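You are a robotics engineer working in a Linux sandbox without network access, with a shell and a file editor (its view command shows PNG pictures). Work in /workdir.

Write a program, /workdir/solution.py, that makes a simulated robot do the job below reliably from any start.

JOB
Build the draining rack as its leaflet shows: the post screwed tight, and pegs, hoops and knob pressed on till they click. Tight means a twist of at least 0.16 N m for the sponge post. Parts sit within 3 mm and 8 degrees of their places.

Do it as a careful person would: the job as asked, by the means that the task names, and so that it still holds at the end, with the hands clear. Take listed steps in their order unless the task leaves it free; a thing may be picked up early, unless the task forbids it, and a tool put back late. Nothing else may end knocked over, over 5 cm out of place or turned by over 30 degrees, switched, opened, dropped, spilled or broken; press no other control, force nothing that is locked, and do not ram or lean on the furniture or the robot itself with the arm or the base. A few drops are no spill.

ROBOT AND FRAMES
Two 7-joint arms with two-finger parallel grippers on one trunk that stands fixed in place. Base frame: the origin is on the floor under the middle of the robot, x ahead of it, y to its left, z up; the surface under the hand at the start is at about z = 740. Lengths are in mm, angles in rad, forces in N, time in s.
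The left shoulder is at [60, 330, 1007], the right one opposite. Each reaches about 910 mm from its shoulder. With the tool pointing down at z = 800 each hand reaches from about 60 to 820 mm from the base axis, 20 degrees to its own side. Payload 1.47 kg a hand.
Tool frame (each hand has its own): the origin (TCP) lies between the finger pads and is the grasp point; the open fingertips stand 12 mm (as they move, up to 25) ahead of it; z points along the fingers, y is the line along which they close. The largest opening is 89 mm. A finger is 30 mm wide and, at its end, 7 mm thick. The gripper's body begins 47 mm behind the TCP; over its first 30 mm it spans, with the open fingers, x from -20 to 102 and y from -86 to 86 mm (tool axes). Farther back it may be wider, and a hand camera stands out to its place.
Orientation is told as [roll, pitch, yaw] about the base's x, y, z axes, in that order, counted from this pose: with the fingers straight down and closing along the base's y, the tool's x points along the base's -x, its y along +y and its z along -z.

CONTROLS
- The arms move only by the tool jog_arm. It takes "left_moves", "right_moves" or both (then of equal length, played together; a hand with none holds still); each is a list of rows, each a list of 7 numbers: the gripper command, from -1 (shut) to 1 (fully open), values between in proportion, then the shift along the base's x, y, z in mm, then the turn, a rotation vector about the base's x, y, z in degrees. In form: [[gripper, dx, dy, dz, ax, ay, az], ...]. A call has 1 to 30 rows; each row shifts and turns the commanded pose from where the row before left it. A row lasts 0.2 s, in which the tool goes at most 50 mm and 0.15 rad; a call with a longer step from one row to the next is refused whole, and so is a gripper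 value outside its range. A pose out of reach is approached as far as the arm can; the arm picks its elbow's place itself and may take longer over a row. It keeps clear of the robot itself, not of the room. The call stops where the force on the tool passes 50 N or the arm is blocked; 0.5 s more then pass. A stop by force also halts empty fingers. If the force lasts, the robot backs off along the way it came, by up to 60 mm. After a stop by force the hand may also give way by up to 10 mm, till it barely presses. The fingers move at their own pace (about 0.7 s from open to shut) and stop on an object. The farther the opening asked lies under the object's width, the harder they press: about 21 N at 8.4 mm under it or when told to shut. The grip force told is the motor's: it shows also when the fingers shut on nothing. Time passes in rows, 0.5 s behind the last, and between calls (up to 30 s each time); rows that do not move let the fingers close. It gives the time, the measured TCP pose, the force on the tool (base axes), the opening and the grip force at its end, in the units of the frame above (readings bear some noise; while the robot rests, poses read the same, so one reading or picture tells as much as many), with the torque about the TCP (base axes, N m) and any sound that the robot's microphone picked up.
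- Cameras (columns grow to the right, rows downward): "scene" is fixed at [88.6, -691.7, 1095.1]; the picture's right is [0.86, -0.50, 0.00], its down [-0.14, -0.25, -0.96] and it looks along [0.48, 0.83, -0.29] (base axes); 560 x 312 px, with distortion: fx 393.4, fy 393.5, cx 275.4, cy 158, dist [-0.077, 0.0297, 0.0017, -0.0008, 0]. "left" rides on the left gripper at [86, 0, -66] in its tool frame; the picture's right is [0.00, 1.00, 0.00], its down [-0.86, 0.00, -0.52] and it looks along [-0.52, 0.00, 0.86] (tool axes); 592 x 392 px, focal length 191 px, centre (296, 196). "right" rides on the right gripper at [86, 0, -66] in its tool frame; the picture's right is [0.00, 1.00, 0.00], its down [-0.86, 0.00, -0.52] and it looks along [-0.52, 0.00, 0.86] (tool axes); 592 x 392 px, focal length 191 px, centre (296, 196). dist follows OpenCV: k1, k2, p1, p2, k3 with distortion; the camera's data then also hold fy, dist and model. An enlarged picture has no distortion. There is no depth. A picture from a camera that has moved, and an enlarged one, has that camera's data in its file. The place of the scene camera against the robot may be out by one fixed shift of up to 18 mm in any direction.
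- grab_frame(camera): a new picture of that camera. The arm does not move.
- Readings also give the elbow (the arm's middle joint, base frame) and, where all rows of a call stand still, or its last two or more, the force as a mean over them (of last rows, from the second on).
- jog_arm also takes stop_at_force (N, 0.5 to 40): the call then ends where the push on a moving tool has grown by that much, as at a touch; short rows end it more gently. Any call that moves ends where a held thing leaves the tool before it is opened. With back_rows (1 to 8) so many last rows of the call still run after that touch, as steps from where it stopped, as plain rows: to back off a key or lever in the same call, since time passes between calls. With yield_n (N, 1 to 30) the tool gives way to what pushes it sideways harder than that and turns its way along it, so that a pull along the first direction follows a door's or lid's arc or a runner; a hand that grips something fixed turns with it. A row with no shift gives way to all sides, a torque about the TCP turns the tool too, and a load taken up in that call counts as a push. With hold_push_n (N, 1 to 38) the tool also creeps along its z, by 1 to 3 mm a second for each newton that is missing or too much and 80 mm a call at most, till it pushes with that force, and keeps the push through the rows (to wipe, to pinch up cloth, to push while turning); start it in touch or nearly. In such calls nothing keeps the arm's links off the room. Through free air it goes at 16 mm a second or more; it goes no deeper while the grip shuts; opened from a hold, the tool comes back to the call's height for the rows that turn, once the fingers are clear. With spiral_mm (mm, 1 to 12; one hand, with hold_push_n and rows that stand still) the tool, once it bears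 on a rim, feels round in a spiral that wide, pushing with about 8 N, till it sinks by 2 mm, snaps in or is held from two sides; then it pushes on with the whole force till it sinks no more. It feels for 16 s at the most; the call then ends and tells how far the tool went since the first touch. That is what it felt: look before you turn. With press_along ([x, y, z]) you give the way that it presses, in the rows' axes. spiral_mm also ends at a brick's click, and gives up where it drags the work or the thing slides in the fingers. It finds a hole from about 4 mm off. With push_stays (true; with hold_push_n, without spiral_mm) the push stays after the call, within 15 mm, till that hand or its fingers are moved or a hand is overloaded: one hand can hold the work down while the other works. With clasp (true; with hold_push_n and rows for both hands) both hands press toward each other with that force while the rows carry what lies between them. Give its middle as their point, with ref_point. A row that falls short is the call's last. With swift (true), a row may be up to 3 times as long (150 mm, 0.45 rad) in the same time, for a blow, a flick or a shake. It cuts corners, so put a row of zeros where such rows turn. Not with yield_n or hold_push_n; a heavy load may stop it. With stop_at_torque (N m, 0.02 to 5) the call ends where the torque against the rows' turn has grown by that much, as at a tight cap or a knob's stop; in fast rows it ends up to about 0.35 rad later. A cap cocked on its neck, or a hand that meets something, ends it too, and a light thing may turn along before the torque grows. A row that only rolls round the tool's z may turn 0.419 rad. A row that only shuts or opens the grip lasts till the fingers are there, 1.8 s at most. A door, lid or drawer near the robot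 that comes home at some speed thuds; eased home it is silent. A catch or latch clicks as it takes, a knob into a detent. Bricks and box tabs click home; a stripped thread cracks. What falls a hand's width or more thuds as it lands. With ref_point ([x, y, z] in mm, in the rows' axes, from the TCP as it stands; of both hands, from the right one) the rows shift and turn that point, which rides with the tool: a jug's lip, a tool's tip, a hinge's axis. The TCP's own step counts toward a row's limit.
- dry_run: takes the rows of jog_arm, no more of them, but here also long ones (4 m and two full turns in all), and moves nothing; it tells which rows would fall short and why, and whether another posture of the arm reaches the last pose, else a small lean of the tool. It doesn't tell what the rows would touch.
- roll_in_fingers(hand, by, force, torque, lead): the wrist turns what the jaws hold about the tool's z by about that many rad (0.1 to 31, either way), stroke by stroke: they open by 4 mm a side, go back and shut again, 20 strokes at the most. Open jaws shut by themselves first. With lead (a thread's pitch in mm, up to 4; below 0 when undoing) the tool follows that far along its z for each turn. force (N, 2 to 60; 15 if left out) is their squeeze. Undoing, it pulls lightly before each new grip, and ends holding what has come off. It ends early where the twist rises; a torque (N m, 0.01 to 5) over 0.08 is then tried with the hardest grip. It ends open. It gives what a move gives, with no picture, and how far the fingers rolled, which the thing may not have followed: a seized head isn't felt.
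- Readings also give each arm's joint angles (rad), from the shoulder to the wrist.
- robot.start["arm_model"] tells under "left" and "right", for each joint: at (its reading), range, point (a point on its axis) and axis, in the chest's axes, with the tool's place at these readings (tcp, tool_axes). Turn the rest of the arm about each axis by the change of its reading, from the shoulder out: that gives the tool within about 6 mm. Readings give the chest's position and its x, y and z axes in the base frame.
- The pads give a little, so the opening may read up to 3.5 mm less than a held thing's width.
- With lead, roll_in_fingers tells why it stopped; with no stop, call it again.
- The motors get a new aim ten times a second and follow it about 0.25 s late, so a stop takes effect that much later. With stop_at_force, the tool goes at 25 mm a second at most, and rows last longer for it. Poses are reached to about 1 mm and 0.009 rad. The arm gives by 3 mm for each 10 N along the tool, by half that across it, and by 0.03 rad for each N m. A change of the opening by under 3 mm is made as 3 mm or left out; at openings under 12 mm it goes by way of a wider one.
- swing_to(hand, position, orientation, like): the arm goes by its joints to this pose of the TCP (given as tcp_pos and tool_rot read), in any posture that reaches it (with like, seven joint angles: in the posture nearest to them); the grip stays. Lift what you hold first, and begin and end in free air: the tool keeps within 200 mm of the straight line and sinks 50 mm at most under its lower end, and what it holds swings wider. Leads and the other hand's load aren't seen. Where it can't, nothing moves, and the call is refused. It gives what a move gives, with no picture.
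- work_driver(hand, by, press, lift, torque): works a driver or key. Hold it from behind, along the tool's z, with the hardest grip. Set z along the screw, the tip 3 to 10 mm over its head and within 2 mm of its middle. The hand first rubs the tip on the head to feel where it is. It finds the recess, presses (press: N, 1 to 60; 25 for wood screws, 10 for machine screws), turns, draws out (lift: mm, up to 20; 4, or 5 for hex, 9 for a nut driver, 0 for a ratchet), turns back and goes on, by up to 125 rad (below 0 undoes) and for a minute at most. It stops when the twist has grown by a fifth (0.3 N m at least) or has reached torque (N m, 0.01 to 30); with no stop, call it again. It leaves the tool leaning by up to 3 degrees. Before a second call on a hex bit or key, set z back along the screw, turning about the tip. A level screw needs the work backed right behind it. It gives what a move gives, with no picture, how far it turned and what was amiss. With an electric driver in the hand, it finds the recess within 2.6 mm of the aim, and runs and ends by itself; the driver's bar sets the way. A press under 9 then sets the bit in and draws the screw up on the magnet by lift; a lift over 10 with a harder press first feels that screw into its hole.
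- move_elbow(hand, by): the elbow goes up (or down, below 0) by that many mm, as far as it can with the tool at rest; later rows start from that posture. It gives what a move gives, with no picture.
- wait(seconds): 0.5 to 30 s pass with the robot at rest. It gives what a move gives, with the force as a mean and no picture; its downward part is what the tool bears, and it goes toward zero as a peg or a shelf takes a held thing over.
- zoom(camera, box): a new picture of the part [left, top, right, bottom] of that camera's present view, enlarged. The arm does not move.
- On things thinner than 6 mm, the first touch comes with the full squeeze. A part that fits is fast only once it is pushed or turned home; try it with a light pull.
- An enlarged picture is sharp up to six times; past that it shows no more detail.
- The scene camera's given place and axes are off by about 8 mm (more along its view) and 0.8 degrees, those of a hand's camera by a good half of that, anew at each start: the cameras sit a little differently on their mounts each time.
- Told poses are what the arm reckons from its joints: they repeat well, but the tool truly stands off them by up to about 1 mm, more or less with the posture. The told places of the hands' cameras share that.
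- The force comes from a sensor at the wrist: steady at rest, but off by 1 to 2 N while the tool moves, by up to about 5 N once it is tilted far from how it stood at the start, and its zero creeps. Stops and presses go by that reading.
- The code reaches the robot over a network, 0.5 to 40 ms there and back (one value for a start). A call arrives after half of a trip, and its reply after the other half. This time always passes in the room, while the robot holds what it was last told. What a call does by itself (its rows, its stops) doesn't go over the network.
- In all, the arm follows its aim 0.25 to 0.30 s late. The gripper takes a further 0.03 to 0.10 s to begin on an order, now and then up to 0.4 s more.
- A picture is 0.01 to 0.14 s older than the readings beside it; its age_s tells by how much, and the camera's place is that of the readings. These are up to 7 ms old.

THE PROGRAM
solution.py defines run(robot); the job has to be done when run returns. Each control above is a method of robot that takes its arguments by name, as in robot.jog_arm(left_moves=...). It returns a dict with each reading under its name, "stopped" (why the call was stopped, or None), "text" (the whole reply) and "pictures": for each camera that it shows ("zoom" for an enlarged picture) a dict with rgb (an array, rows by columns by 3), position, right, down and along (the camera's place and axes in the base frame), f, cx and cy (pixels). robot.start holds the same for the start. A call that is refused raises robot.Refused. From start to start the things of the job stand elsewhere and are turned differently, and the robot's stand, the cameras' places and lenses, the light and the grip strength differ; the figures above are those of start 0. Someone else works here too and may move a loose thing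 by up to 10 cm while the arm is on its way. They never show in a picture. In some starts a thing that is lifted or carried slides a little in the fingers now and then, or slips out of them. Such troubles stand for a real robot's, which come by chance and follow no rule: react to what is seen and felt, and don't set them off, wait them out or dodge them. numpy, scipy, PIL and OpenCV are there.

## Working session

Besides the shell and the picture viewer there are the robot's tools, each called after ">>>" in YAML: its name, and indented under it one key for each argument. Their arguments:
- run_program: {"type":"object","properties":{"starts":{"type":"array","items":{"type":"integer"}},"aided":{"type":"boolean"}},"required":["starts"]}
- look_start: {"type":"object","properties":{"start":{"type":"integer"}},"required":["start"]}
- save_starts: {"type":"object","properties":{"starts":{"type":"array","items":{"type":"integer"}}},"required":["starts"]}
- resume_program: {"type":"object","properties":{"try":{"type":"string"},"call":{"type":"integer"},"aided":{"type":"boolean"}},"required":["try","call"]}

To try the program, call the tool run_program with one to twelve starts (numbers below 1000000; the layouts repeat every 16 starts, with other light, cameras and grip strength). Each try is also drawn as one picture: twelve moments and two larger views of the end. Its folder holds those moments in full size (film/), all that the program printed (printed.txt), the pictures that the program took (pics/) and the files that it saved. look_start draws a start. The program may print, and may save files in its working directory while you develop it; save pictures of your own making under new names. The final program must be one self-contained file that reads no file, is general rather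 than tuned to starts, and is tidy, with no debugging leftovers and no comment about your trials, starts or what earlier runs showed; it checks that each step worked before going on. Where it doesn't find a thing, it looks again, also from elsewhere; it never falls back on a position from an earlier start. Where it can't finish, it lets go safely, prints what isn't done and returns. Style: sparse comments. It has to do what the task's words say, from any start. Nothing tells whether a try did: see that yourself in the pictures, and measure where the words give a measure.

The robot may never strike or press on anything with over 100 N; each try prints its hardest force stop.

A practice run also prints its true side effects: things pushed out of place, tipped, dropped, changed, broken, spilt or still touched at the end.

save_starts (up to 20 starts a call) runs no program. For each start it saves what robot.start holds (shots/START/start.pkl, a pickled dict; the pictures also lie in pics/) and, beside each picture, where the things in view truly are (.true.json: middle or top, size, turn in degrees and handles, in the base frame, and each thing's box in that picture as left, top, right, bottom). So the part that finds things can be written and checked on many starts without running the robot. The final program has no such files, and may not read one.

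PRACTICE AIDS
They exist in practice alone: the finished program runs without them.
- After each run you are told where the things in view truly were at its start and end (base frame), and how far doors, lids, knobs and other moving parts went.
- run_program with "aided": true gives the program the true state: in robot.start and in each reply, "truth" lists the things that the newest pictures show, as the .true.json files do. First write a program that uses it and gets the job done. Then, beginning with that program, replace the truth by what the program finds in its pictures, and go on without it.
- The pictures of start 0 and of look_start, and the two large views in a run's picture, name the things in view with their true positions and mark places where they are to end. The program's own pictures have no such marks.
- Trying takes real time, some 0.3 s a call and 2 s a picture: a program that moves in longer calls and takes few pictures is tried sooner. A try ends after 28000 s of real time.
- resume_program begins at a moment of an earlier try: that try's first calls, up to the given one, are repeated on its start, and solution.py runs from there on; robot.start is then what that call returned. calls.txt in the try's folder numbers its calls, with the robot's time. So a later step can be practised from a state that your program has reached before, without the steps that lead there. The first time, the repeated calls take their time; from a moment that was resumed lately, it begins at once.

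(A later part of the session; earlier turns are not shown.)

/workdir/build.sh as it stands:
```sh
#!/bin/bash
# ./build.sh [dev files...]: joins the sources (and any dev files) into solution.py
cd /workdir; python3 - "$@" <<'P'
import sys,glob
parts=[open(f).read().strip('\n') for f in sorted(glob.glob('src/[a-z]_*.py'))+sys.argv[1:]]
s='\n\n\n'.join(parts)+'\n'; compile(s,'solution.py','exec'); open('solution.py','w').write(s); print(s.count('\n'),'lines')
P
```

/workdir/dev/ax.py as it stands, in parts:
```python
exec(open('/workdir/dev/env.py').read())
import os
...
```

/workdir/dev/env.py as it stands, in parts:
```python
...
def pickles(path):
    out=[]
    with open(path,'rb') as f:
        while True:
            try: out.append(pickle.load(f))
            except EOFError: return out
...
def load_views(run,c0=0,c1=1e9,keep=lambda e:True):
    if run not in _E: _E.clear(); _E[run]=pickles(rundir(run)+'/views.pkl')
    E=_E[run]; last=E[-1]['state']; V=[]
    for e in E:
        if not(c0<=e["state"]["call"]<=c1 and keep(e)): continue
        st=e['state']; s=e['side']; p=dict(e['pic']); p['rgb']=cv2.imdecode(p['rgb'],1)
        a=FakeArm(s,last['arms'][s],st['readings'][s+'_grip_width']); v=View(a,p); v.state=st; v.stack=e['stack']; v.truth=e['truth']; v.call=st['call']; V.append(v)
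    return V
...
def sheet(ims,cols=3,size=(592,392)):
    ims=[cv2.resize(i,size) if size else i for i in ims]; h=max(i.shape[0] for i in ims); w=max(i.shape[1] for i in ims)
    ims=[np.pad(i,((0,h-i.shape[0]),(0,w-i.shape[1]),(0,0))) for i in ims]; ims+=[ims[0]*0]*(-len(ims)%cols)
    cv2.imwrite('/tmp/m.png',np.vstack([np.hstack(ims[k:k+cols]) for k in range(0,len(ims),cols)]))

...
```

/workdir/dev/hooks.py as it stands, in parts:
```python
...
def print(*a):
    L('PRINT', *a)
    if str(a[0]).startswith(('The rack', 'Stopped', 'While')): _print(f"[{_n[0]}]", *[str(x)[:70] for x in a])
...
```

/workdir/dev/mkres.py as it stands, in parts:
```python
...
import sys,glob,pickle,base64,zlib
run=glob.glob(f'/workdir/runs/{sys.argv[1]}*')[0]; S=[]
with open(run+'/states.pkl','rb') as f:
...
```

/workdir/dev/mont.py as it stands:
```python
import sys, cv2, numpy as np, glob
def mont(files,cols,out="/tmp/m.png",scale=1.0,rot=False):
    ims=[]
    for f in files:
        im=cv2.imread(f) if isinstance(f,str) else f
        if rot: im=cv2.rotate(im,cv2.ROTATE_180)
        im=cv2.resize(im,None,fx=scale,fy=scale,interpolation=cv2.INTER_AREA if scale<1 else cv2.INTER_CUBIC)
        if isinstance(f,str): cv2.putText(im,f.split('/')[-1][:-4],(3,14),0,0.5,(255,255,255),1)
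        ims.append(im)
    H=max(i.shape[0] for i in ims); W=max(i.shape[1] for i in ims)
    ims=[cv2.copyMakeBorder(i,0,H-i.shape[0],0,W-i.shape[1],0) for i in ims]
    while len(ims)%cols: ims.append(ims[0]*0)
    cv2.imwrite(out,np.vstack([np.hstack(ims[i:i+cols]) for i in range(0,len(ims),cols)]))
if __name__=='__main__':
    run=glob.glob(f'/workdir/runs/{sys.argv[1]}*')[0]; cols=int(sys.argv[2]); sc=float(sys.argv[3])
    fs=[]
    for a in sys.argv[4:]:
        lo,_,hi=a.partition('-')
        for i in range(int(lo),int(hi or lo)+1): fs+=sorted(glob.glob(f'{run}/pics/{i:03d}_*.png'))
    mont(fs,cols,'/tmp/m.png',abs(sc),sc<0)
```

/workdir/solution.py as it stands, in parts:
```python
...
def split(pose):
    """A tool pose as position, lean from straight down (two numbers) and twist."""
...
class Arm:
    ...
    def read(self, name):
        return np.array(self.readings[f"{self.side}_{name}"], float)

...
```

```bash
cd /workdir; ./build.sh; cat > dev/unused.py <<'E'
import ast,re,collections
s=open('/workdir/solution.py').read(); t=ast.parse(s)
words=collections.Counter(re.findall(r'[A-Za-z_]\w*',s))
for n in ast.walk(t):
    if isinstance(n,(ast.FunctionDef,ast.ClassDef)) and words[n.name]<2: print('unused def',n.name)
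    if isinstance(n,ast.Name) and isinstance(n.ctx,ast.Store) and words[n.id]<2: print('unused name',n.id,n.lineno)
    if isinstance(n,ast.Attribute) and isinstance(n.ctx,ast.Store) and words[n.attr]<2: print('unused attr',n.attr,n.lineno)
    if isinstance(n,ast.FunctionDef):
        loads={m.id for m in ast.walk(n) if isinstance(m,ast.Name) and isinstance(m.ctx,ast.Load)}
        for m in ast.walk(n):
            if isinstance(m,ast.Name) and isinstance(m.ctx,ast.Store) and m.id not in loads and m.id!='_': print('unused local',n.name,m.id)
        for a in n.args.args:
            if a.arg not in loads and a.arg!='self': print('unused arg',n.name,a.arg)
print('longest line',max(map(len,s.split('\n'))))
E
python3 dev/unused.py; sed -n 1,60p src/d_vision.py; ./build.sh dev/hooks.py
```

```text
2021 lines
unused def run
longest line 148
# ---------------------------------------------------------------- pictures

EDGE_WEIGHTS = {"green": (-1, 1, 0), "red": (1, -1, 0), "orange": (1, -0.5, -0.5), "yellow": (0.5, 0.5, -1), "blue": (-1, 0, 1),
                "grey": (-0.3, -0.4, -0.2), "black": (-0.3, -0.4, -0.2), "white": (0.3, 0.4, 0.2)}
HUES = {"red": (1.2, -0.17), "orange": (0.58, -0.6), "yellow": (0.12, -0.8), "green": (-0.46, -0.8), "blue": (-0.33, 0.5)}


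def ramp(value, zero, one):
    return np.clip((value - zero) / (one - zero), 0, 1)


class View:
    """A picture from a hand's camera."""

    def __init__(self, arm, picture):
        self.arm, self.rgb = arm, picture["rgb"]
        self.f, self.centre = picture["f"], np.array([picture["cx"], picture["cy"]]) - 0.5
        u, _, v = np.linalg.svd(np.array([picture["right"], picture["down"], picture["along"]]).T)
        self.told = frame(u @ v, picture["position"])
        self.opening = arm.opening
        self.smooth = cv2.GaussianBlur(self.rgb.astype(np.float32), (0, 0), 0.7)

    @property
    def pose(self):
        return self.arm.stand @ self.told @ self.arm.mount

    @property
    def tool(self):
        return self.arm.stand @ self.told @ inv(LENS)

    def pixels(self, points):
        return points[..., :2] / np.maximum(points[..., 2:], 5) * self.f + self.centre

    def project(self, points):
        return self.pixels(apply(inv(self.pose), points))

    def contains(self, pixels, border=3):
        return ((pixels > border) & (pixels < np.array(self.rgb.shape[1::-1]) - 1 - border)).all(-1)

    def cover(self, solids, grow=0):
        """The pixels that these solids cover."""
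        mask, to_camera = np.zeros(self.rgb.shape[:2], np.uint8), inv(self.pose)
        for solid in solids:
            corners = apply(to_camera, solid)
            if corners[:, 2].max() > 5:
                cv2.fillConvexPoly(mask, cv2.convexHull(np.round(self.pixels(corners) * 8).astype(np.int32)), 1, shift=3)
        return cv2.dilate(mask, disc(grow))

    def hand(self, body=True):
        return self.cover(placed(self.tool, gripper_solids(self.opening)[:None if body else -1]), 2 + self.f / 100)

    @lru_cache(12)
    def shows(self, colour):
        """How much each pixel looks like this colour, from 0 to 1; "thing" is whatever is not table, floor or wall."""
        rgb = self.smooth / np.float32(self.arm.white) + 0.03
        light, chroma = rgb.mean(2), np.log(rgb[..., ::2] / rgb[..., 1:2])
        depth = norm(chroma, axis=2)

        def hue(nominal, tolerance):
            return ramp(angle_between(unit(chroma), unit(np.array(nominal))), tolerance + 10, tolerance)
2130 lines
```

>>> run_program:
  starts: [92,93,94,95,100,101,102,103,104,105,106,107]

```text
start 92: the program ran to its end; ended at 943 s after 946 calls; force stops 0; side effects: none; picture: runs/041_start92/film.png
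truly, at the start (base frame, mm): draining rack base middle [602.0, -103.0, 752.0], turned -85.0 degrees; peg tip middle [471.0, -110.0, 750.0], turned 104.0 degrees; peg tip middle [763.0, 238.0, 750.0], turned -160.0 degrees; peg tip middle [397.0, 154.0, 750.0], turned 133.0 degrees; peg tip middle [502.0, 70.0, 750.0], turned -6.0 degrees; cutlery beaker middle [752.0, -360.0, 780.0], turned 7.0 degrees; cutlery divider middle [670.0, -352.0, 788.0], turned 87.0 degrees; sponge dish middle [592.0, -389.0, 747.0], turned -88.0 degrees; brush hanger middle [480.0, -399.0, 747.0], turned 99.0 degrees; plate hoop middle [654.0, 225.0, 779.0], turned -98.0 degrees; plate hoop middle [613.0, 180.0, 779.0], turned -86.0 degrees; plate hoop middle [625.0, 131.0, 779.0], turned -76.0 degrees; plate hoop middle [578.0, 78.0, 779.0], turned -98.0 degrees; cup peg middle [474.0, 312.0, 750.0], turned 53.0 degrees; cup peg middle [506.0, 173.0, 750.0], turned -134.0 degrees; cup peg middle [815.0, 164.0, 750.0], turned 179.0 degrees
truly, at the end (base frame, mm): draining rack base middle [602.0, -103.0, 752.0], turned -85.0 degrees; peg tip middle [648.0, 17.0, 833.0], turned 108.0 degrees; peg tip middle [660.0, -120.0, 833.0], turned 175.0 degrees; peg tip middle [653.0, -29.0, 833.0], turned 140.0 degrees; peg tip middle [656.0, -74.0, 833.0], turned 57.0 degrees; cutlery beaker middle [572.0, -203.0, 792.0], turned 12.0 degrees; cutlery divider middle [572.0, -203.0, 804.0], turned 95.0 degrees; sponge dish middle [660.0, -195.0, 810.0], turned -83.0 degrees; brush hanger middle [660.0, -195.0, 851.0], turned 95.0 degrees; plate hoop middle [575.0, -92.0, 791.0], turned -85.0 degrees; plate hoop middle [569.0, -24.0, 791.0], turned -85.0 degrees; plate hoop middle [572.0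, -58.0, 791.0], turned -85.0 degrees; plate hoop middle [566.0, 10.0, 791.0], turned -85.0 degrees; cup peg middle [656.0, -74.0, 793.0], turned -172.0 degrees; cup peg middle [648.0, 17.0, 793.0], turned -145.0 degrees; cup peg middle [660.0, -121.0, 793.0], turned -130.0 degrees
[943] The rack is built.
wall 1780 sim 943

start 93: the program ran to its end; ended at 868 s after 875 calls; force stops 0; side effects: none; picture: runs/041_start93/film.png
truly, at the start (base frame, mm): draining rack base middle [677.0, -157.0, 752.0], turned -91.0 degrees; peg tip middle [436.0, 161.0, 750.0], turned -89.0 degrees; peg tip middle [504.0, 64.0, 750.0], turned 25.0 degrees; peg tip middle [549.0, 177.0, 750.0], turned 159.0 degrees; peg tip middle [439.0, 81.0, 750.0], turned -113.0 degrees; cutlery beaker middle [508.0, -324.0, 780.0], turned 12.0 degrees; cutlery divider middle [506.0, -430.0, 788.0], turned -136.0 degrees; sponge dish middle [665.0, -438.0, 747.0], turned -140.0 degrees; brush hanger middle [456.0, -239.0, 747.0], turned -129.0 degrees; plate hoop middle [748.0, 190.0, 779.0], turned -68.0 degrees; plate hoop middle [641.0, 179.0, 779.0], turned -109.0 degrees; plate hoop middle [701.0, 95.0, 779.0], turned -99.0 degrees; plate hoop middle [710.0, 27.0, 779.0], turned -99.0 degrees; cup peg middle [515.0, -99.0, 750.0], turned 131.0 degrees; cup peg middle [524.0, 0.0, 750.0], turned -133.0 degrees; cup peg middle [564.0, 123.0, 750.0], turned -126.0 degrees
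truly, at the end (base frame, mm): draining rack base middle [677.0, -158.0, 752.0], turned -91.0 degrees; peg tip middle [734.0, -181.0, 833.0], turned -89.0 degrees; peg tip middle [735.0, -43.0, 833.0], turned 24.0 degrees; peg tip middle [735.0, -135.0, 833.0], turned 158.0 degrees; peg tip middle [735.0, -89.0, 833.0], turned -113.0 degrees; cutlery beaker middle [639.0, -254.0, 792.0], turned 42.0 degrees; cutlery divider middle [638.0, -254.0, 804.0], turned 180.0 degrees; sponge dish middle [726.0, -255.0, 810.0], turned -81.0 degrees; brush hanger middle [726.0, -254.0, 851.0], turned -91.0 degrees; plate hoop middle [652.0, -110.0, 791.0], turned -91.0 degrees; plate hoop middle [652.0, -144.0, 791.0], turned -91.0 degrees; plate hoop middle [653.0, -42.0, 791.0], turned -91.0 degrees; plate hoop middle [653.0, -76.0, 791.0], turned -91.0 degrees; cup peg middle [735.0, -89.0, 793.0], turned -178.0 degrees; cup peg middle [735.0, -43.0, 793.0], turned -175.0 degrees; cup peg middle [733.0, -181.0, 793.0], turned -177.0 degrees
[873] The rack is built.
wall 1696 sim 868

start 94: the program ran to its end; ended at 1115 s after 1108 calls; force stops 0; side effects: none; picture: runs/041_start94/film.png
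truly, at the start (base frame, mm): draining rack base middle [627.0, -50.0, 752.0], turned -90.0 degrees; peg tip middle [488.0, -38.0, 750.0], turned -22.0 degrees; peg tip middle [414.0, 342.0, 750.0], turned -12.0 degrees; peg tip middle [433.0, -40.0, 750.0], turned 92.0 degrees; peg tip middle [390.0, -18.0, 750.0], turned 139.0 degrees; cutlery beaker middle [672.0, -293.0, 780.0], turned -80.0 degrees; cutlery divider middle [760.0, -369.0, 788.0], turned -47.0 degrees; sponge dish middle [434.0, -121.0, 747.0], turned 62.0 degrees; brush hanger middle [547.0, -333.0, 747.0], turned -7.0 degrees; plate hoop middle [644.0, 300.0, 779.0], turned -108.0 degrees; plate hoop middle [650.0, 229.0, 779.0], turned -98.0 degrees; plate hoop middle [534.0, 215.0, 779.0], turned -114.0 degrees; plate hoop middle [672.0, 176.0, 779.0], turned -92.0 degrees; cup peg middle [504.0, 124.0, 750.0], turned -135.0 degrees; cup peg middle [439.0, 252.0, 750.0], turned -111.0 degrees; cup peg middle [534.0, 309.0, 750.0], turned 119.0 degrees
truly, at the end (base frame, mm): draining rack base middle [628.0, -51.0, 752.0], turned -90.0 degrees; peg tip middle [683.0, -28.0, 833.0], turned -23.0 degrees; peg tip middle [684.0, -73.0, 833.0], turned 30.0 degrees; peg tip middle [684.0, 18.0, 833.0], turned 107.0 degrees; peg tip middle [685.0, 64.0, 833.0], turned 93.0 degrees; cutlery beaker middle [590.0, -147.0, 792.0], turned 10.0 degrees; cutlery divider middle [590.0, -147.0, 804.0], turned -1.0 degrees; sponge dish middle [678.0, -147.0, 810.0], turned 76.0 degrees; brush hanger middle [678.0, -147.0, 851.0], turned -31.0 degrees; plate hoop middle [602.0, -37.0, 791.0], turned -90.0 degrees; plate hoop middle [602.0, -3.0, 791.0], turned -90.0 degrees; plate hoop middle [602.0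, 65.0, 791.0], turned -90.0 degrees; plate hoop middle [602.0, 31.0, 791.0], turned -90.0 degrees; cup peg middle [684.0, 65.0, 793.0], turned -169.0 degrees; cup peg middle [684.0, -73.0, 793.0], turned -109.0 degrees; cup peg middle [684.0, -27.0, 793.0], turned -62.0 degrees
[1106] The rack is built.
wall 2141 sim 1115

start 95: the program ran to its end; ended at 856 s after 856 calls; force stops 0; side effects: none; picture: runs/041_start95/film.png
truly, at the start (base frame, mm): draining rack base middle [661.0, -2.0, 752.0], turned -88.0 degrees; peg tip middle [439.0, 144.0, 750.0], turned 79.0 degrees; peg tip middle [477.0, -33.0, 750.0], turned 2.0 degrees; peg tip middle [516.0, 328.0, 750.0], turned -14.0 degrees; peg tip middle [541.0, -181.0, 750.0], turned -119.0 degrees; cutlery beaker middle [725.0, -218.0, 780.0], turned -53.0 degrees; cutlery divider middle [522.0, -289.0, 788.0], turned 172.0 degrees; sponge dish middle [609.0, -258.0, 747.0], turned 162.0 degrees; brush hanger middle [691.0, -338.0, 747.0], turned 172.0 degrees; plate hoop middle [778.0, 321.0, 779.0], turned -86.0 degrees; plate hoop middle [809.0, 276.0, 779.0], turned -87.0 degrees; plate hoop middle [687.0, 241.0, 779.0], turned -102.0 degrees; plate hoop middle [701.0, 183.0, 779.0], turned -98.0 degrees; cup peg middle [509.0, 250.0, 750.0], turned 141.0 degrees; cup peg middle [450.0, 339.0, 750.0], turned 127.0 degrees; cup peg middle [592.0, 220.0, 750.0], turned -168.0 degrees
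truly, at the end (base frame, mm): draining rack base middle [662.0, -3.0, 752.0], turned -87.0 degrees; peg tip middle [719.0, -23.0, 832.0], turned 94.0 degrees; peg tip middle [713.0, 115.0, 833.0], turned 80.0 degrees; peg tip middle [717.0, 24.0, 833.0], turned 4.0 degrees; peg tip middle [715.0, 69.0, 832.0], turned -102.0 degrees; cutlery beaker middle [629.0, -101.0, 792.0], turned -81.0 degrees; cutlery divider middle [629.0, -100.0, 804.0], turned -177.0 degrees; sponge dish middle [716.0, -96.0, 810.0], turned -45.0 degrees; brush hanger middle [716.0, -97.0, 851.0], turned 93.0 degrees; plate hoop middle [632.0, 78.0, 791.0], turned -87.0 degrees; plate hoop middle [634.0, 44.0, 791.0], turned -87.0 degrees; plate hoop middle [630.0, 112.0, 791.0], turned -87.0 degrees; plate hoop middle [635.0, 10.0, 791.0], turned -87.0 degrees; cup peg middle [713.0, 116.0, 793.0], turned -174.0 degrees; cup peg middle [719.0, -22.0, 793.0], turned -174.0 degrees; cup peg middle [714.0, 70.0, 793.0], turned -121.0 degrees
[854] The rack is built.
wall 1638 sim 856

start 100: the program ran to its end; ended at 1050 s after 1062 calls; force stops 0; side effects: none; picture: runs/041_start100/film.png
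truly, at the start (base frame, mm): draining rack base middle [663.0, 52.0, 752.0], turned -91.0 degrees; peg tip middle [476.0, 333.0, 750.0], turned -84.0 degrees; peg tip middle [490.0, 295.0, 750.0], turned -85.0 degrees; peg tip middle [537.0, 182.0, 750.0], turned -70.0 degrees; peg tip middle [540.0, 126.0, 750.0], turned 163.0 degrees; cutlery beaker middle [587.0, -174.0, 780.0], turned -17.0 degrees; cutlery divider middle [824.0, -227.0, 788.0], turned 155.0 degrees; sponge dish middle [477.0, 35.0, 747.0], turned -127.0 degrees; brush hanger middle [500.0, -116.0, 747.0], turned 91.0 degrees; plate hoop middle [725.0, 369.0, 779.0], turned -94.0 degrees; plate hoop middle [703.0, 327.0, 779.0], turned -91.0 degrees; plate hoop middle [587.0, 229.0, 779.0], turned -84.0 degrees; plate hoop middle [709.0, 262.0, 779.0], turned -89.0 degrees; cup peg middle [565.0, 318.0, 750.0], turned -19.0 degrees; cup peg middle [548.0, 397.0, 750.0], turned 140.0 degrees; cup peg middle [453.0, 164.0, 750.0], turned -98.0 degrees
truly, at the end (base frame, mm): draining rack base middle [642.0, 40.0, 752.0], turned -97.0 degrees; peg tip middle [695.0, 11.0, 833.0], turned -1.0 degrees; peg tip middle [706.0, 102.0, 833.0], turned -31.0 degrees; peg tip middle [700.0, 57.0, 833.0], turned -136.0 degrees; peg tip middle [711.0, 148.0, 833.0], turned 144.0 degrees; cutlery beaker middle [593.0, -51.0, 792.0], turned -25.0 degrees; cutlery divider middle [593.0, -50.0, 804.0], turned -96.0 degrees; sponge dish middle [680.0, -62.0, 810.0], turned -108.0 degrees; brush hanger middle [680.0, -62.0, 851.0], turned 84.0 degrees; plate hoop middle [618.0, 57.0, 791.0], turned -97.0 degrees; plate hoop middle [626.0, 124.0, 791.0], turned -97.0 degrees; plate hoop middle [630.0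, 158.0, 791.0], turned -97.0 degrees; plate hoop middle [622.0, 90.0, 791.0], turned -96.0 degrees; cup peg middle [706.0, 102.0, 793.0], turned -145.0 degrees; cup peg middle [695.0, 11.0, 793.0], turned -170.0 degrees; cup peg middle [711.0, 148.0, 793.0], turned -160.0 degrees
[1059] The rack is built.
wall 1982 sim 1050

start 101: the program ran to its end; ended at 889 s after 900 calls; force stops 0; side effects: none; picture: runs/041_start101/film.png
truly, at the start (base frame, mm): draining rack base middle [577.0, -150.0, 752.0], turned -90.0 degrees; peg tip middle [786.0, 126.0, 750.0], turned 107.0 degrees; peg tip middle [564.0, 158.0, 750.0], turned -16.0 degrees; peg tip middle [488.0, -393.0, 750.0], turned -6.0 degrees; peg tip middle [484.0, 50.0, 750.0], turned 179.0 degrees; cutlery beaker middle [748.0, -450.0, 780.0], turned -60.0 degrees; cutlery divider middle [409.0, -407.0, 788.0], turned 89.0 degrees; sponge dish middle [593.0, -383.0, 747.0], turned 60.0 degrees; brush hanger middle [369.0, -269.0, 747.0], turned 82.0 degrees; plate hoop middle [605.0, 203.0, 779.0], turned -88.0 degrees; plate hoop middle [646.0, 144.0, 779.0], turned -75.0 degrees; plate hoop middle [626.0, 87.0, 779.0], turned -78.0 degrees; plate hoop middle [621.0, 21.0, 779.0], turned -92.0 degrees; cup peg middle [389.0, 25.0, 750.0], turned -117.0 degrees; cup peg middle [408.0, 148.0, 750.0], turned -166.0 degrees; cup peg middle [412.0, -182.0, 750.0], turned -174.0 degrees
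truly, at the end (base frame, mm): draining rack base middle [577.0, -151.0, 752.0], turned -90.0 degrees; peg tip middle [632.0, -173.0, 832.0], turned 165.0 degrees; peg tip middle [633.0, -127.0, 833.0], turned -62.0 degrees; peg tip middle [634.0, -81.0, 833.0], turned 112.0 degrees; peg tip middle [634.0, -35.0, 833.0], turned 163.0 degrees; cutlery beaker middle [538.0, -247.0, 792.0], turned -135.0 degrees; cutlery divider middle [538.0, -246.0, 804.0], turned -179.0 degrees; sponge dish middle [626.0, -247.0, 810.0], turned 59.0 degrees; brush hanger middle [626.0, -247.0, 851.0], turned 90.0 degrees; plate hoop middle [551.0, -102.0, 791.0], turned -90.0 degrees; plate hoop middle [551.0, -68.0, 791.0], turned -90.0 degrees; plate hoop middle [551.0, -34.0, 791.0], turned -90.0 degrees; plate hoop middle [551.0, -136.0, 791.0], turned -90.0 degrees; cup peg middle [634.0, -35.0, 793.0], turned -139.0 degrees; cup peg middle [633.0, -81.0, 793.0], turned -139.0 degrees; cup peg middle [633.0, -127.0, 793.0], turned -161.0 degrees
[898] The rack is built.
wall 1781 sim 889

start 102: the program ran to its end; ended at 849 s after 877 calls; force stops 0; side effects: none; picture: runs/041_start102/film.png
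truly, at the start (base frame, mm): draining rack base middle [634.0, -36.0, 752.0], turned -89.0 degrees; peg tip middle [489.0, -112.0, 750.0], turned -97.0 degrees; peg tip middle [413.0, -70.0, 750.0], turned 79.0 degrees; peg tip middle [470.0, 245.0, 750.0], turned -149.0 degrees; peg tip middle [389.0, 162.0, 750.0], turned -105.0 degrees; cutlery beaker middle [636.0, -311.0, 780.0], turned -178.0 degrees; cutlery divider middle [418.0, -274.0, 788.0], turned 167.0 degrees; sponge dish middle [767.0, -302.0, 747.0], turned 26.0 degrees; brush hanger middle [497.0, -30.0, 747.0], turned 14.0 degrees; plate hoop middle [764.0, 252.0, 779.0], turned -108.0 degrees; plate hoop middle [625.0, 261.0, 779.0], turned -120.0 degrees; plate hoop middle [666.0, 184.0, 779.0], turned -86.0 degrees; plate hoop middle [640.0, 143.0, 779.0], turned -84.0 degrees; cup peg middle [517.0, 347.0, 750.0], turned 66.0 degrees; cup peg middle [474.0, 167.0, 750.0], turned -139.0 degrees; cup peg middle [469.0, 60.0, 750.0], turned 150.0 degrees
truly, at the end (base frame, mm): draining rack base middle [634.0, -36.0, 752.0], turned -89.0 degrees; peg tip middle [688.0, 81.0, 833.0], turned -95.0 degrees; peg tip middle [690.0, -11.0, 833.0], turned 155.0 degrees; peg tip middle [689.0, 35.0, 833.0], turned 168.0 degrees; peg tip middle [691.0, -57.0, 833.0], turned -164.0 degrees; cutlery beaker middle [599.0, -133.0, 792.0], turned -162.0 degrees; cutlery divider middle [599.0, -133.0, 804.0], turned -179.0 degrees; sponge dish middle [687.0, -131.0, 810.0], turned 42.0 degrees; brush hanger middle [687.0, -131.0, 851.0], turned -89.0 degrees; plate hoop middle [608.0, -23.0, 791.0], turned -89.0 degrees; plate hoop middle [607.0, 11.0, 791.0], turned -89.0 degrees; plate hoop middle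 [606.0, 79.0, 791.0], turned -89.0 degrees; plate hoop middle [606.0, 45.0, 791.0], turned -89.0 degrees; cup peg middle [691.0, -57.0, 793.0], turned -160.0 degrees; cup peg middle [688.0, 81.0, 793.0], turned -93.0 degrees; cup peg middle [690.0, -11.0, 793.0], turned -176.0 degrees
[875] The rack is built.
wall 1713 sim 849

start 103: the program ran to its end; ended at 1087 s after 1070 calls; force stops 0; side effects: none; picture: runs/041_start103/film.png
truly, at the start (base frame, mm): draining rack base middle [727.0, -100.0, 752.0], turned -90.0 degrees; peg tip middle [477.0, 59.0, 750.0], turned -177.0 degrees; peg tip middle [538.0, -144.0, 750.0], turned 0.0 degrees; peg tip middle [499.0, -238.0, 750.0], turned 108.0 degrees; peg tip middle [662.0, 88.0, 750.0], turned 152.0 degrees; cutlery beaker middle [709.0, -405.0, 780.0], turned 32.0 degrees; cutlery divider middle [805.0, -390.0, 788.0], turned 133.0 degrees; sponge dish middle [581.0, -276.0, 747.0], turned -56.0 degrees; brush hanger middle [497.0, 6.0, 747.0], turned 7.0 degrees; plate hoop middle [723.0, 244.0, 779.0], turned -56.0 degrees; plate hoop middle [763.0, 182.0, 779.0], turned -89.0 degrees; plate hoop middle [716.0, 133.0, 779.0], turned -90.0 degrees; plate hoop middle [758.0, 75.0, 779.0], turned -97.0 degrees; cup peg middle [538.0, 85.0, 750.0], turned 165.0 degrees; cup peg middle [609.0, 168.0, 750.0], turned -22.0 degrees; cup peg middle [514.0, 313.0, 750.0], turned -169.0 degrees
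truly, at the end (base frame, mm): draining rack base middle [695.0, -114.0, 752.0], turned -102.0 degrees; peg tip middle [764.0, -57.0, 832.0], turned -130.0 degrees; peg tip middle [773.0, -12.0, 832.0], turned -42.0 degrees; peg tip middle [755.0, -101.0, 833.0], turned 113.0 degrees; peg tip middle [746.0, -146.0, 833.0], turned 142.0 degrees; cutlery beaker middle [640.0, -201.0, 792.0], turned 37.0 degrees; sponge dish middle [726.0, -218.0, 810.0], turned 8.0 degrees; brush hanger middle [725.0, -217.0, 851.0], turned 18.0 degrees; plate hoop middle [680.0, -62.0, 791.0], turned -101.0 degrees; plate hoop middle [686.0, -28.0, 791.0], turned -101.0 degrees; plate hoop middle [693.0, 5.0, 791.0], turned -102.0 degrees; plate hoop middle [673.0, -95.0, 791.0], turned -102.0 degrees; cup peg middle [764.0, -56.0, 793.0], turned -165.0 degrees; cup peg middle [746.0, -147.0, 793.0], turned -150.0 degrees; cup peg middle [774.0, -11.0, 793.0], turned -172.0 degrees; cup peg middle [755.0, -101.0, 793.0], turned 179.0 degrees
[1068] The rack is built.
wall 1998 sim 1087

start 104: the program ran to its end; ended at 1030 s after 1014 calls; force stops 0; side effects: none; picture: runs/041_start104/film.png
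truly, at the start (base frame, mm): draining rack base middle [655.0, -48.0, 752.0], turned 93.0 degrees; peg tip middle [544.0, 214.0, 750.0], turned -69.0 degrees; peg tip middle [573.0, 340.0, 750.0], turned 94.0 degrees; peg tip middle [434.0, -275.0, 750.0], turned 84.0 degrees; peg tip middle [470.0, 244.0, 750.0], turned -152.0 degrees; cutlery beaker middle [586.0, -255.0, 780.0], turned -112.0 degrees; cutlery divider middle [834.0, -347.0, 788.0], turned 78.0 degrees; sponge dish middle [487.0, -176.0, 747.0], turned -86.0 degrees; brush hanger middle [494.0, -31.0, 747.0], turned 104.0 degrees; plate hoop middle [781.0, 290.0, 779.0], turned -112.0 degrees; plate hoop middle [651.0, 269.0, 779.0], turned -63.0 degrees; plate hoop middle [594.0, 142.0, 779.0], turned -84.0 degrees; plate hoop middle [706.0, 179.0, 779.0], turned -99.0 degrees; cup peg middle [483.0, 166.0, 750.0], turned 150.0 degrees; cup peg middle [822.0, 209.0, 750.0], turned 12.0 degrees; cup peg middle [480.0, 59.0, 750.0], turned -126.0 degrees
truly, at the end (base frame, mm): draining rack base middle [655.0, -47.0, 752.0], turned 93.0 degrees; peg tip middle [600.0, -74.0, 833.0], turned -83.0 degrees; peg tip middle [598.0, -28.0, 833.0], turned 112.0 degrees; peg tip middle [602.0, -121.0, 833.0], turned -177.0 degrees; peg tip middle [605.0, -166.0, 833.0], turned -163.0 degrees; cutlery beaker middle [689.0, 50.0, 792.0], turned -126.0 degrees; cutlery divider middle [690.0, 51.0, 804.0], turned 93.0 degrees; sponge dish middle [600.0, 45.0, 810.0], turned -82.0 degrees; brush hanger middle [600.0, 46.0, 851.0], turned -147.0 degrees; plate hoop middle [687.0, -162.0, 791.0], turned -87.0 degrees; plate hoop middle [682.0, -60.0, 791.0], turned -87.0 degrees; plate hoop middle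 [685.0, -128.0, 791.0], turned -87.0 degrees; plate hoop middle [683.0, -94.0, 791.0], turned -87.0 degrees; cup peg middle [600.0, -74.0, 793.0], turned 156.0 degrees; cup peg middle [598.0, -28.0, 793.0], turned -174.0 degrees; cup peg middle [605.0, -166.0, 793.0], turned 135.0 degrees
[1011] The rack is built.
wall 1925 sim 1030

start 105: the program ran to its end; ended at 1508 s after 1351 calls; force stops 0; side effects: none; picture: runs/041_start105/film.png
truly, at the start (base frame, mm): draining rack base middle [591.0, -95.0, 752.0], turned -88.0 degrees; peg tip middle [740.0, 175.0, 750.0], turned 18.0 degrees; peg tip middle [457.0, 27.0, 750.0], turned -116.0 degrees; peg tip middle [462.0, -177.0, 750.0], turned -170.0 degrees; peg tip middle [468.0, -25.0, 750.0], turned 146.0 degrees; cutlery beaker middle [451.0, -304.0, 780.0], turned 161.0 degrees; cutlery divider middle [386.0, -191.0, 788.0], turned -165.0 degrees; sponge dish middle [508.0, -416.0, 747.0], turned -30.0 degrees; brush hanger middle [357.0, -325.0, 747.0], turned 75.0 degrees; plate hoop middle [560.0, 260.0, 779.0], turned -76.0 degrees; plate hoop middle [610.0, 191.0, 779.0], turned -67.0 degrees; plate hoop middle [500.0, 117.0, 779.0], turned -95.0 degrees; plate hoop middle [631.0, 114.0, 779.0], turned -111.0 degrees; cup peg middle [385.0, 343.0, 750.0], turned -178.0 degrees; cup peg middle [343.0, 126.0, 750.0], turned -135.0 degrees; cup peg middle [364.0, 41.0, 750.0], turned -150.0 degrees
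truly, at the end (base frame, mm): draining rack base middle [591.0, -95.0, 752.0], turned -89.0 degrees; peg tip middle [647.0, -116.0, 832.0], turned 109.0 degrees; peg tip middle [644.0, 21.0, 833.0], turned -115.0 degrees; peg tip middle [646.0, -70.0, 833.0], turned 170.0 degrees; peg tip middle [645.0, -24.0, 833.0], turned 164.0 degrees; cutlery beaker middle [555.0, -192.0, 792.0], turned 163.0 degrees; cutlery divider middle [555.0, -193.0, 804.0], turned -178.0 degrees; sponge dish middle [643.0, -190.0, 810.0], turned -59.0 degrees; brush hanger middle [643.0, -190.0, 851.0], turned 32.0 degrees; plate hoop middle [564.0, -82.0, 791.0], turned 91.0 degrees; plate hoop middle [562.0, 20.0, 791.0], turned -89.0 degrees; plate hoop middle [563.0, -48.0, 791.0], turned 91.0 degrees; plate hoop middle [563.0, -14.0, 791.0], turned 91.0 degrees; cup peg middle [644.0, 22.0, 793.0], turned -130.0 degrees; cup peg middle [647.0, -116.0, 793.0], turned 117.0 degrees; cup peg middle [646.0, -70.0, 793.0], turned -160.0 degrees
[1349] The rack is built.
wall 2544 sim 1508

start 106: the program ran to its end; ended at 896 s after 935 calls; force stops 0; side effects: none; picture: runs/041_start106/film.png
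truly, at the start (base frame, mm): draining rack base middle [677.0, 50.0, 752.0], turned -90.0 degrees; peg tip middle [614.0, 335.0, 750.0], turned -92.0 degrees; peg tip middle [495.0, 179.0, 750.0], turned -105.0 degrees; peg tip middle [485.0, 320.0, 750.0], turned -54.0 degrees; peg tip middle [509.0, -93.0, 750.0], turned -46.0 degrees; cutlery beaker middle [718.0, -244.0, 780.0], turned -140.0 degrees; cutlery divider middle [814.0, -228.0, 788.0], turned -78.0 degrees; sponge dish middle [476.0, 18.0, 747.0], turned 75.0 degrees; brush hanger middle [731.0, -145.0, 747.0], turned -98.0 degrees; plate hoop middle [740.0, 388.0, 779.0], turned -95.0 degrees; plate hoop middle [790.0, 328.0, 779.0], turned -101.0 degrees; plate hoop middle [662.0, 282.0, 779.0], turned -95.0 degrees; plate hoop middle [607.0, 228.0, 779.0], turned -78.0 degrees; cup peg middle [519.0, 422.0, 750.0], turned -169.0 degrees; cup peg middle [499.0, 244.0, 750.0], turned -147.0 degrees; cup peg middle [508.0, 128.0, 750.0], turned -132.0 degrees
truly, at the end (base frame, mm): draining rack base middle [645.0, 27.0, 752.0], turned -97.0 degrees; peg tip middle [704.0, 43.0, 833.0], turned -69.0 degrees; peg tip middle [716.0, 135.0, 833.0], turned -157.0 degrees; peg tip middle [711.0, 89.0, 833.0], turned -79.0 degrees; peg tip middle [698.0, -2.0, 833.0], turned -100.0 degrees; cutlery beaker middle [596.0, -63.0, 792.0], turned -132.0 degrees; sponge dish middle [683.0, -74.0, 810.0], turned 128.0 degrees; brush hanger middle [683.0, -74.0, 851.0], turned 142.0 degrees; plate hoop middle [622.0, 44.0, 791.0], turned -97.0 degrees; plate hoop middle [626.0, 78.0, 791.0], turned -97.0 degrees; plate hoop middle [635.0, 146.0, 791.0], turned -97.0 degrees; plate hoop middle [630.0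, 112.0, 791.0], turned -97.0 degrees; cup peg middle [716.0, 135.0, 793.0], turned -161.0 degrees; cup peg middle [698.0, -2.0, 793.0], turned 175.0 degrees; cup peg middle [704.0, 44.0, 793.0], turned 179.0 degrees; cup peg middle [711.0, 89.0, 793.0], turned -175.0 degrees
[933] The rack is built.
wall 1730 sim 896

start 107: the program ran to its end; ended at 1026 s after 1057 calls; force stops 0; side effects: none; picture: runs/041_start107/film.png
truly, at the start (base frame, mm): draining rack base middle [677.0, 0.0, 752.0], turned -90.0 degrees; peg tip middle [452.0, 96.0, 750.0], turned -174.0 degrees; peg tip middle [519.0, 374.0, 750.0], turned 16.0 degrees; peg tip middle [451.0, -129.0, 750.0], turned 162.0 degrees; peg tip middle [520.0, 304.0, 750.0], turned 93.0 degrees; cutlery beaker middle [722.0, -204.0, 780.0], turned -166.0 degrees; cutlery divider middle [520.0, -303.0, 788.0], turned 50.0 degrees; sponge dish middle [592.0, -198.0, 747.0], turned -75.0 degrees; brush hanger middle [475.0, -221.0, 747.0], turned 22.0 degrees; plate hoop middle [709.0, 347.0, 779.0], turned -98.0 degrees; plate hoop middle [625.0, 286.0, 779.0], turned -85.0 degrees; plate hoop middle [796.0, 246.0, 779.0], turned -70.0 degrees; plate hoop middle [670.0, 226.0, 779.0], turned -91.0 degrees; cup peg middle [547.0, 212.0, 750.0], turned -172.0 degrees; cup peg middle [513.0, -50.0, 750.0], turned -76.0 degrees; cup peg middle [511.0, 109.0, 750.0], turned -145.0 degrees
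truly, at the end (base frame, mm): draining rack base middle [660.0, -11.0, 752.0], turned -95.0 degrees; peg tip middle [725.0, 100.0, 833.0], turned -161.0 degrees; peg tip middle [713.0, -38.0, 833.0], turned 10.0 degrees; peg tip middle [721.0, 53.0, 833.0], turned 98.0 degrees; peg tip middle [717.0, 8.0, 833.0], turned 89.0 degrees; cutlery beaker middle [615.0, -104.0, 792.0], turned -170.0 degrees; cutlery divider middle [616.0, -104.0, 804.0], turned 85.0 degrees; sponge dish middle [702.0, -111.0, 810.0], turned -95.0 degrees; brush hanger middle [702.0, -111.0, 851.0], turned 25.0 degrees; plate hoop middle [643.0, 106.0, 791.0], turned -95.0 degrees; plate hoop middle [638.0, 39.0, 791.0], turned -94.0 degrees; plate hoop middle [635.0, 5.0, 791.0], turned -95.0 degrees; plate hoop middle [640.0, 73.0, 791.0], turned -95.0 degrees; cup peg middle [717.0, 8.0, 793.0], turned -135.0 degrees; cup peg middle [714.0, -38.0, 793.0], turned 111.0 degrees; cup peg middle [721.0, 54.0, 793.0], turned -128.0 degrees
[1055] The rack is built.
wall 1985 sim 1026
```

```bash
cd /workdir; python3 dev/sm.py 041 | sed -E 's/\| [0-9]+@[0-9]+ [lr][0-9]+[+-]\. //g'
```

```text
041_start100 survey T1.7 | 3@162 l110+> l65+. | 6@298 l15+ !slip F(698,71,24;-10)/ C:None l126-> l15+. | 12@589 draw r65+> r0+. tighten | 17@912 r30+ !slip F(781,-174,25;-1) C:None rI r90-> r45-> r0+. | 4@1043 | 5@1047 | 6@1051 | 7@1055 !PRINT_The_rack_is_built.
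041_start101 survey | 3@163 r135+> r65+ l65+. NOCLICK press_all press | 12@570 r65+> r0+. tighten | 4@882 | 5@886 | 6@890 | 7@894 !PRINT_The_rack_is_built.
041_start102 survey | 3@165 l135+> l65+. | 12@541 l65+> l75+> r0+. tighten | 4@859 | 5@863 | 6@867 | 7@871 !PRINT_The_rack_is_built.
041_start103 survey | 2@118 l45-.. | 3@180 l110+> r65+. | 4@249 l30+ !noshut@263 F(528,-307,9;10) l30+. | 6@373 r30+.. | 10@554 l30+ !slip F(717,273,30;7)/ l60+> l30+. | 12@696 draw C:None r140+s> r45-> r0+. tighten | 14@896 r15+ r15+. | 4@1052 | 5@1056 | 6@1060 | 7@1064 !PRINT_The_rack_is_built.
041_start104 survey | 3@161 C:hoop l15+> l135+> l75+. | 4@246 l30+ !noshut@257 F(507,-304,9;10) r15+. | 6@360 r30+.6 | 12@665 r65+> r0+. tighten | 4@995 | 5@999 | 6@1003 | 7@1007 !PRINT_The_rack_is_built.
041_start105 survey | 0@32 r75-> r65+. | 1@96 l135+> l65+. | 2@164 l125-> l110-> l45-. | 3@249 C:None room F(340,126,14;-1) C:None room F(340,126,14;-1) C:None room F(340,126,14;-1) C:None room F(340,126,14;-1) C:None room E unwind F(346,127,14;-1) C:None room F(345,127,14;-1) C:None room F(370,130,14;-1) C:None rI r90+> l45-. | 12@977 r45-> r0+. tighten | 15@1181 r0+ !noshut@1195 F(475,-12,10;10) r0+. | 4@1333 | 5@1337 | 6@1341 | 7@1345 !PRINT_The_rack_is_built.
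041_start106 survey T2.7 | 4@208 l15+ !noshut@222 F(434,-55,9;10) l15+. | 5@282 l15+.. | 12@567 draw r65+> r0+. tighten | 4@915 | 5@919 | 6@925 | 7@929 !PRINT_The_rack_is_built.
041_start107 survey | 1@76 r65+ !slip F(550,212,14;-1) r45-. T1.9 NOCLICK press_all F(720,-28,25;-1)^ !notsit@282 r55+. | 6@400 l30+.. | 12@664 draw r65+s> r0+. tighten C:beaker !utlery_beaker_was_in_the_way tighten | 14@877 r15+ r15+. | 4@1039 | 5@1043 | 6@1047 | 7@1051 !PRINT_The_rack_is_built.
041_start92 survey T2.8 | 2@122 l110+> r65+. T1.5 | 3@188 l55+s> r0+ r0+. | 5@299 r0+.. | 12@581 l45-> r0+. tighten | 14@747 r0+ r0+. | 16@831 r30+... | 4@927 | 5@931 | 6@935 | 7@939 !PRINT_The_rack_is_built.
041_start93 survey | 3@167 r65+ r45-. | 12@530 r45-s> E unwind r0+. tighten | 4@857 | 5@861 | 6@865 | 7@869 !PRINT_The_rack_is_built.
041_start94 survey T1.8 | 3@161 r90+> r65+. NOCLICK press_all T3.2 press T3.5 | 7@360 l30+.7 | 10@558 l0+ !slip F(545,1,47;10)/ l0+. | 12@691 r45-> !slip survey F(466,-235,16;-1) r65+> r0+. tighten | 4@1090 | 5@1094 | 6@1098 | 7@1102 !PRINT_The_rack_is_built.
041_start95 survey | 12@516 r140+s> r65+> r0+. tighten | 4@838 | 5@842 | 6@846 | 7@850 !PRINT_The_rack_is_built.
```

View /workdir/runs/041_start103/film.png

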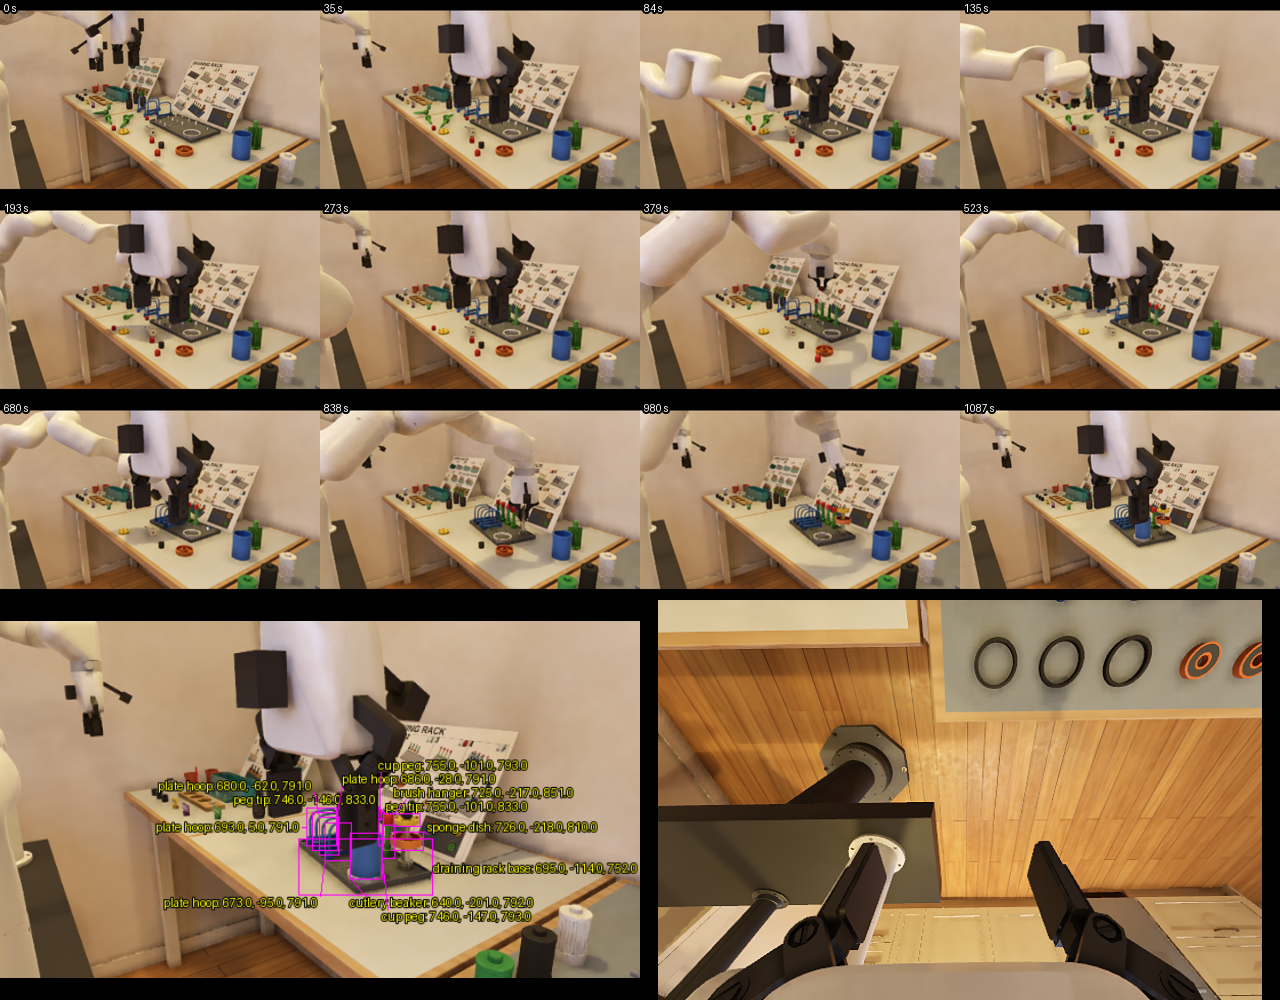

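```bash
cd /workdir; cat > dev/ends.py <<'E'
exec(open('/workdir/dev/env.py').read())
import os
ims=[]
for d in sorted(glob.glob(f'/workdir/runs/{sys.argv[1]}*')):
    run=os.path.basename(d); E=pickles(d+'/views.pkl'); e=[e for e in E if 'sits' in e['stack']][-5]
    im=cv2.imdecode(e['pic']['rgb'],1)[...,::-1].copy(); cv2.putText(im,run[9:],(5,25),0,.9,(255,255,0),2); ims.append(im)
sheet(ims,4,(444,294))
E
python3 dev/ends.py 041
```

```text
(no output)
```

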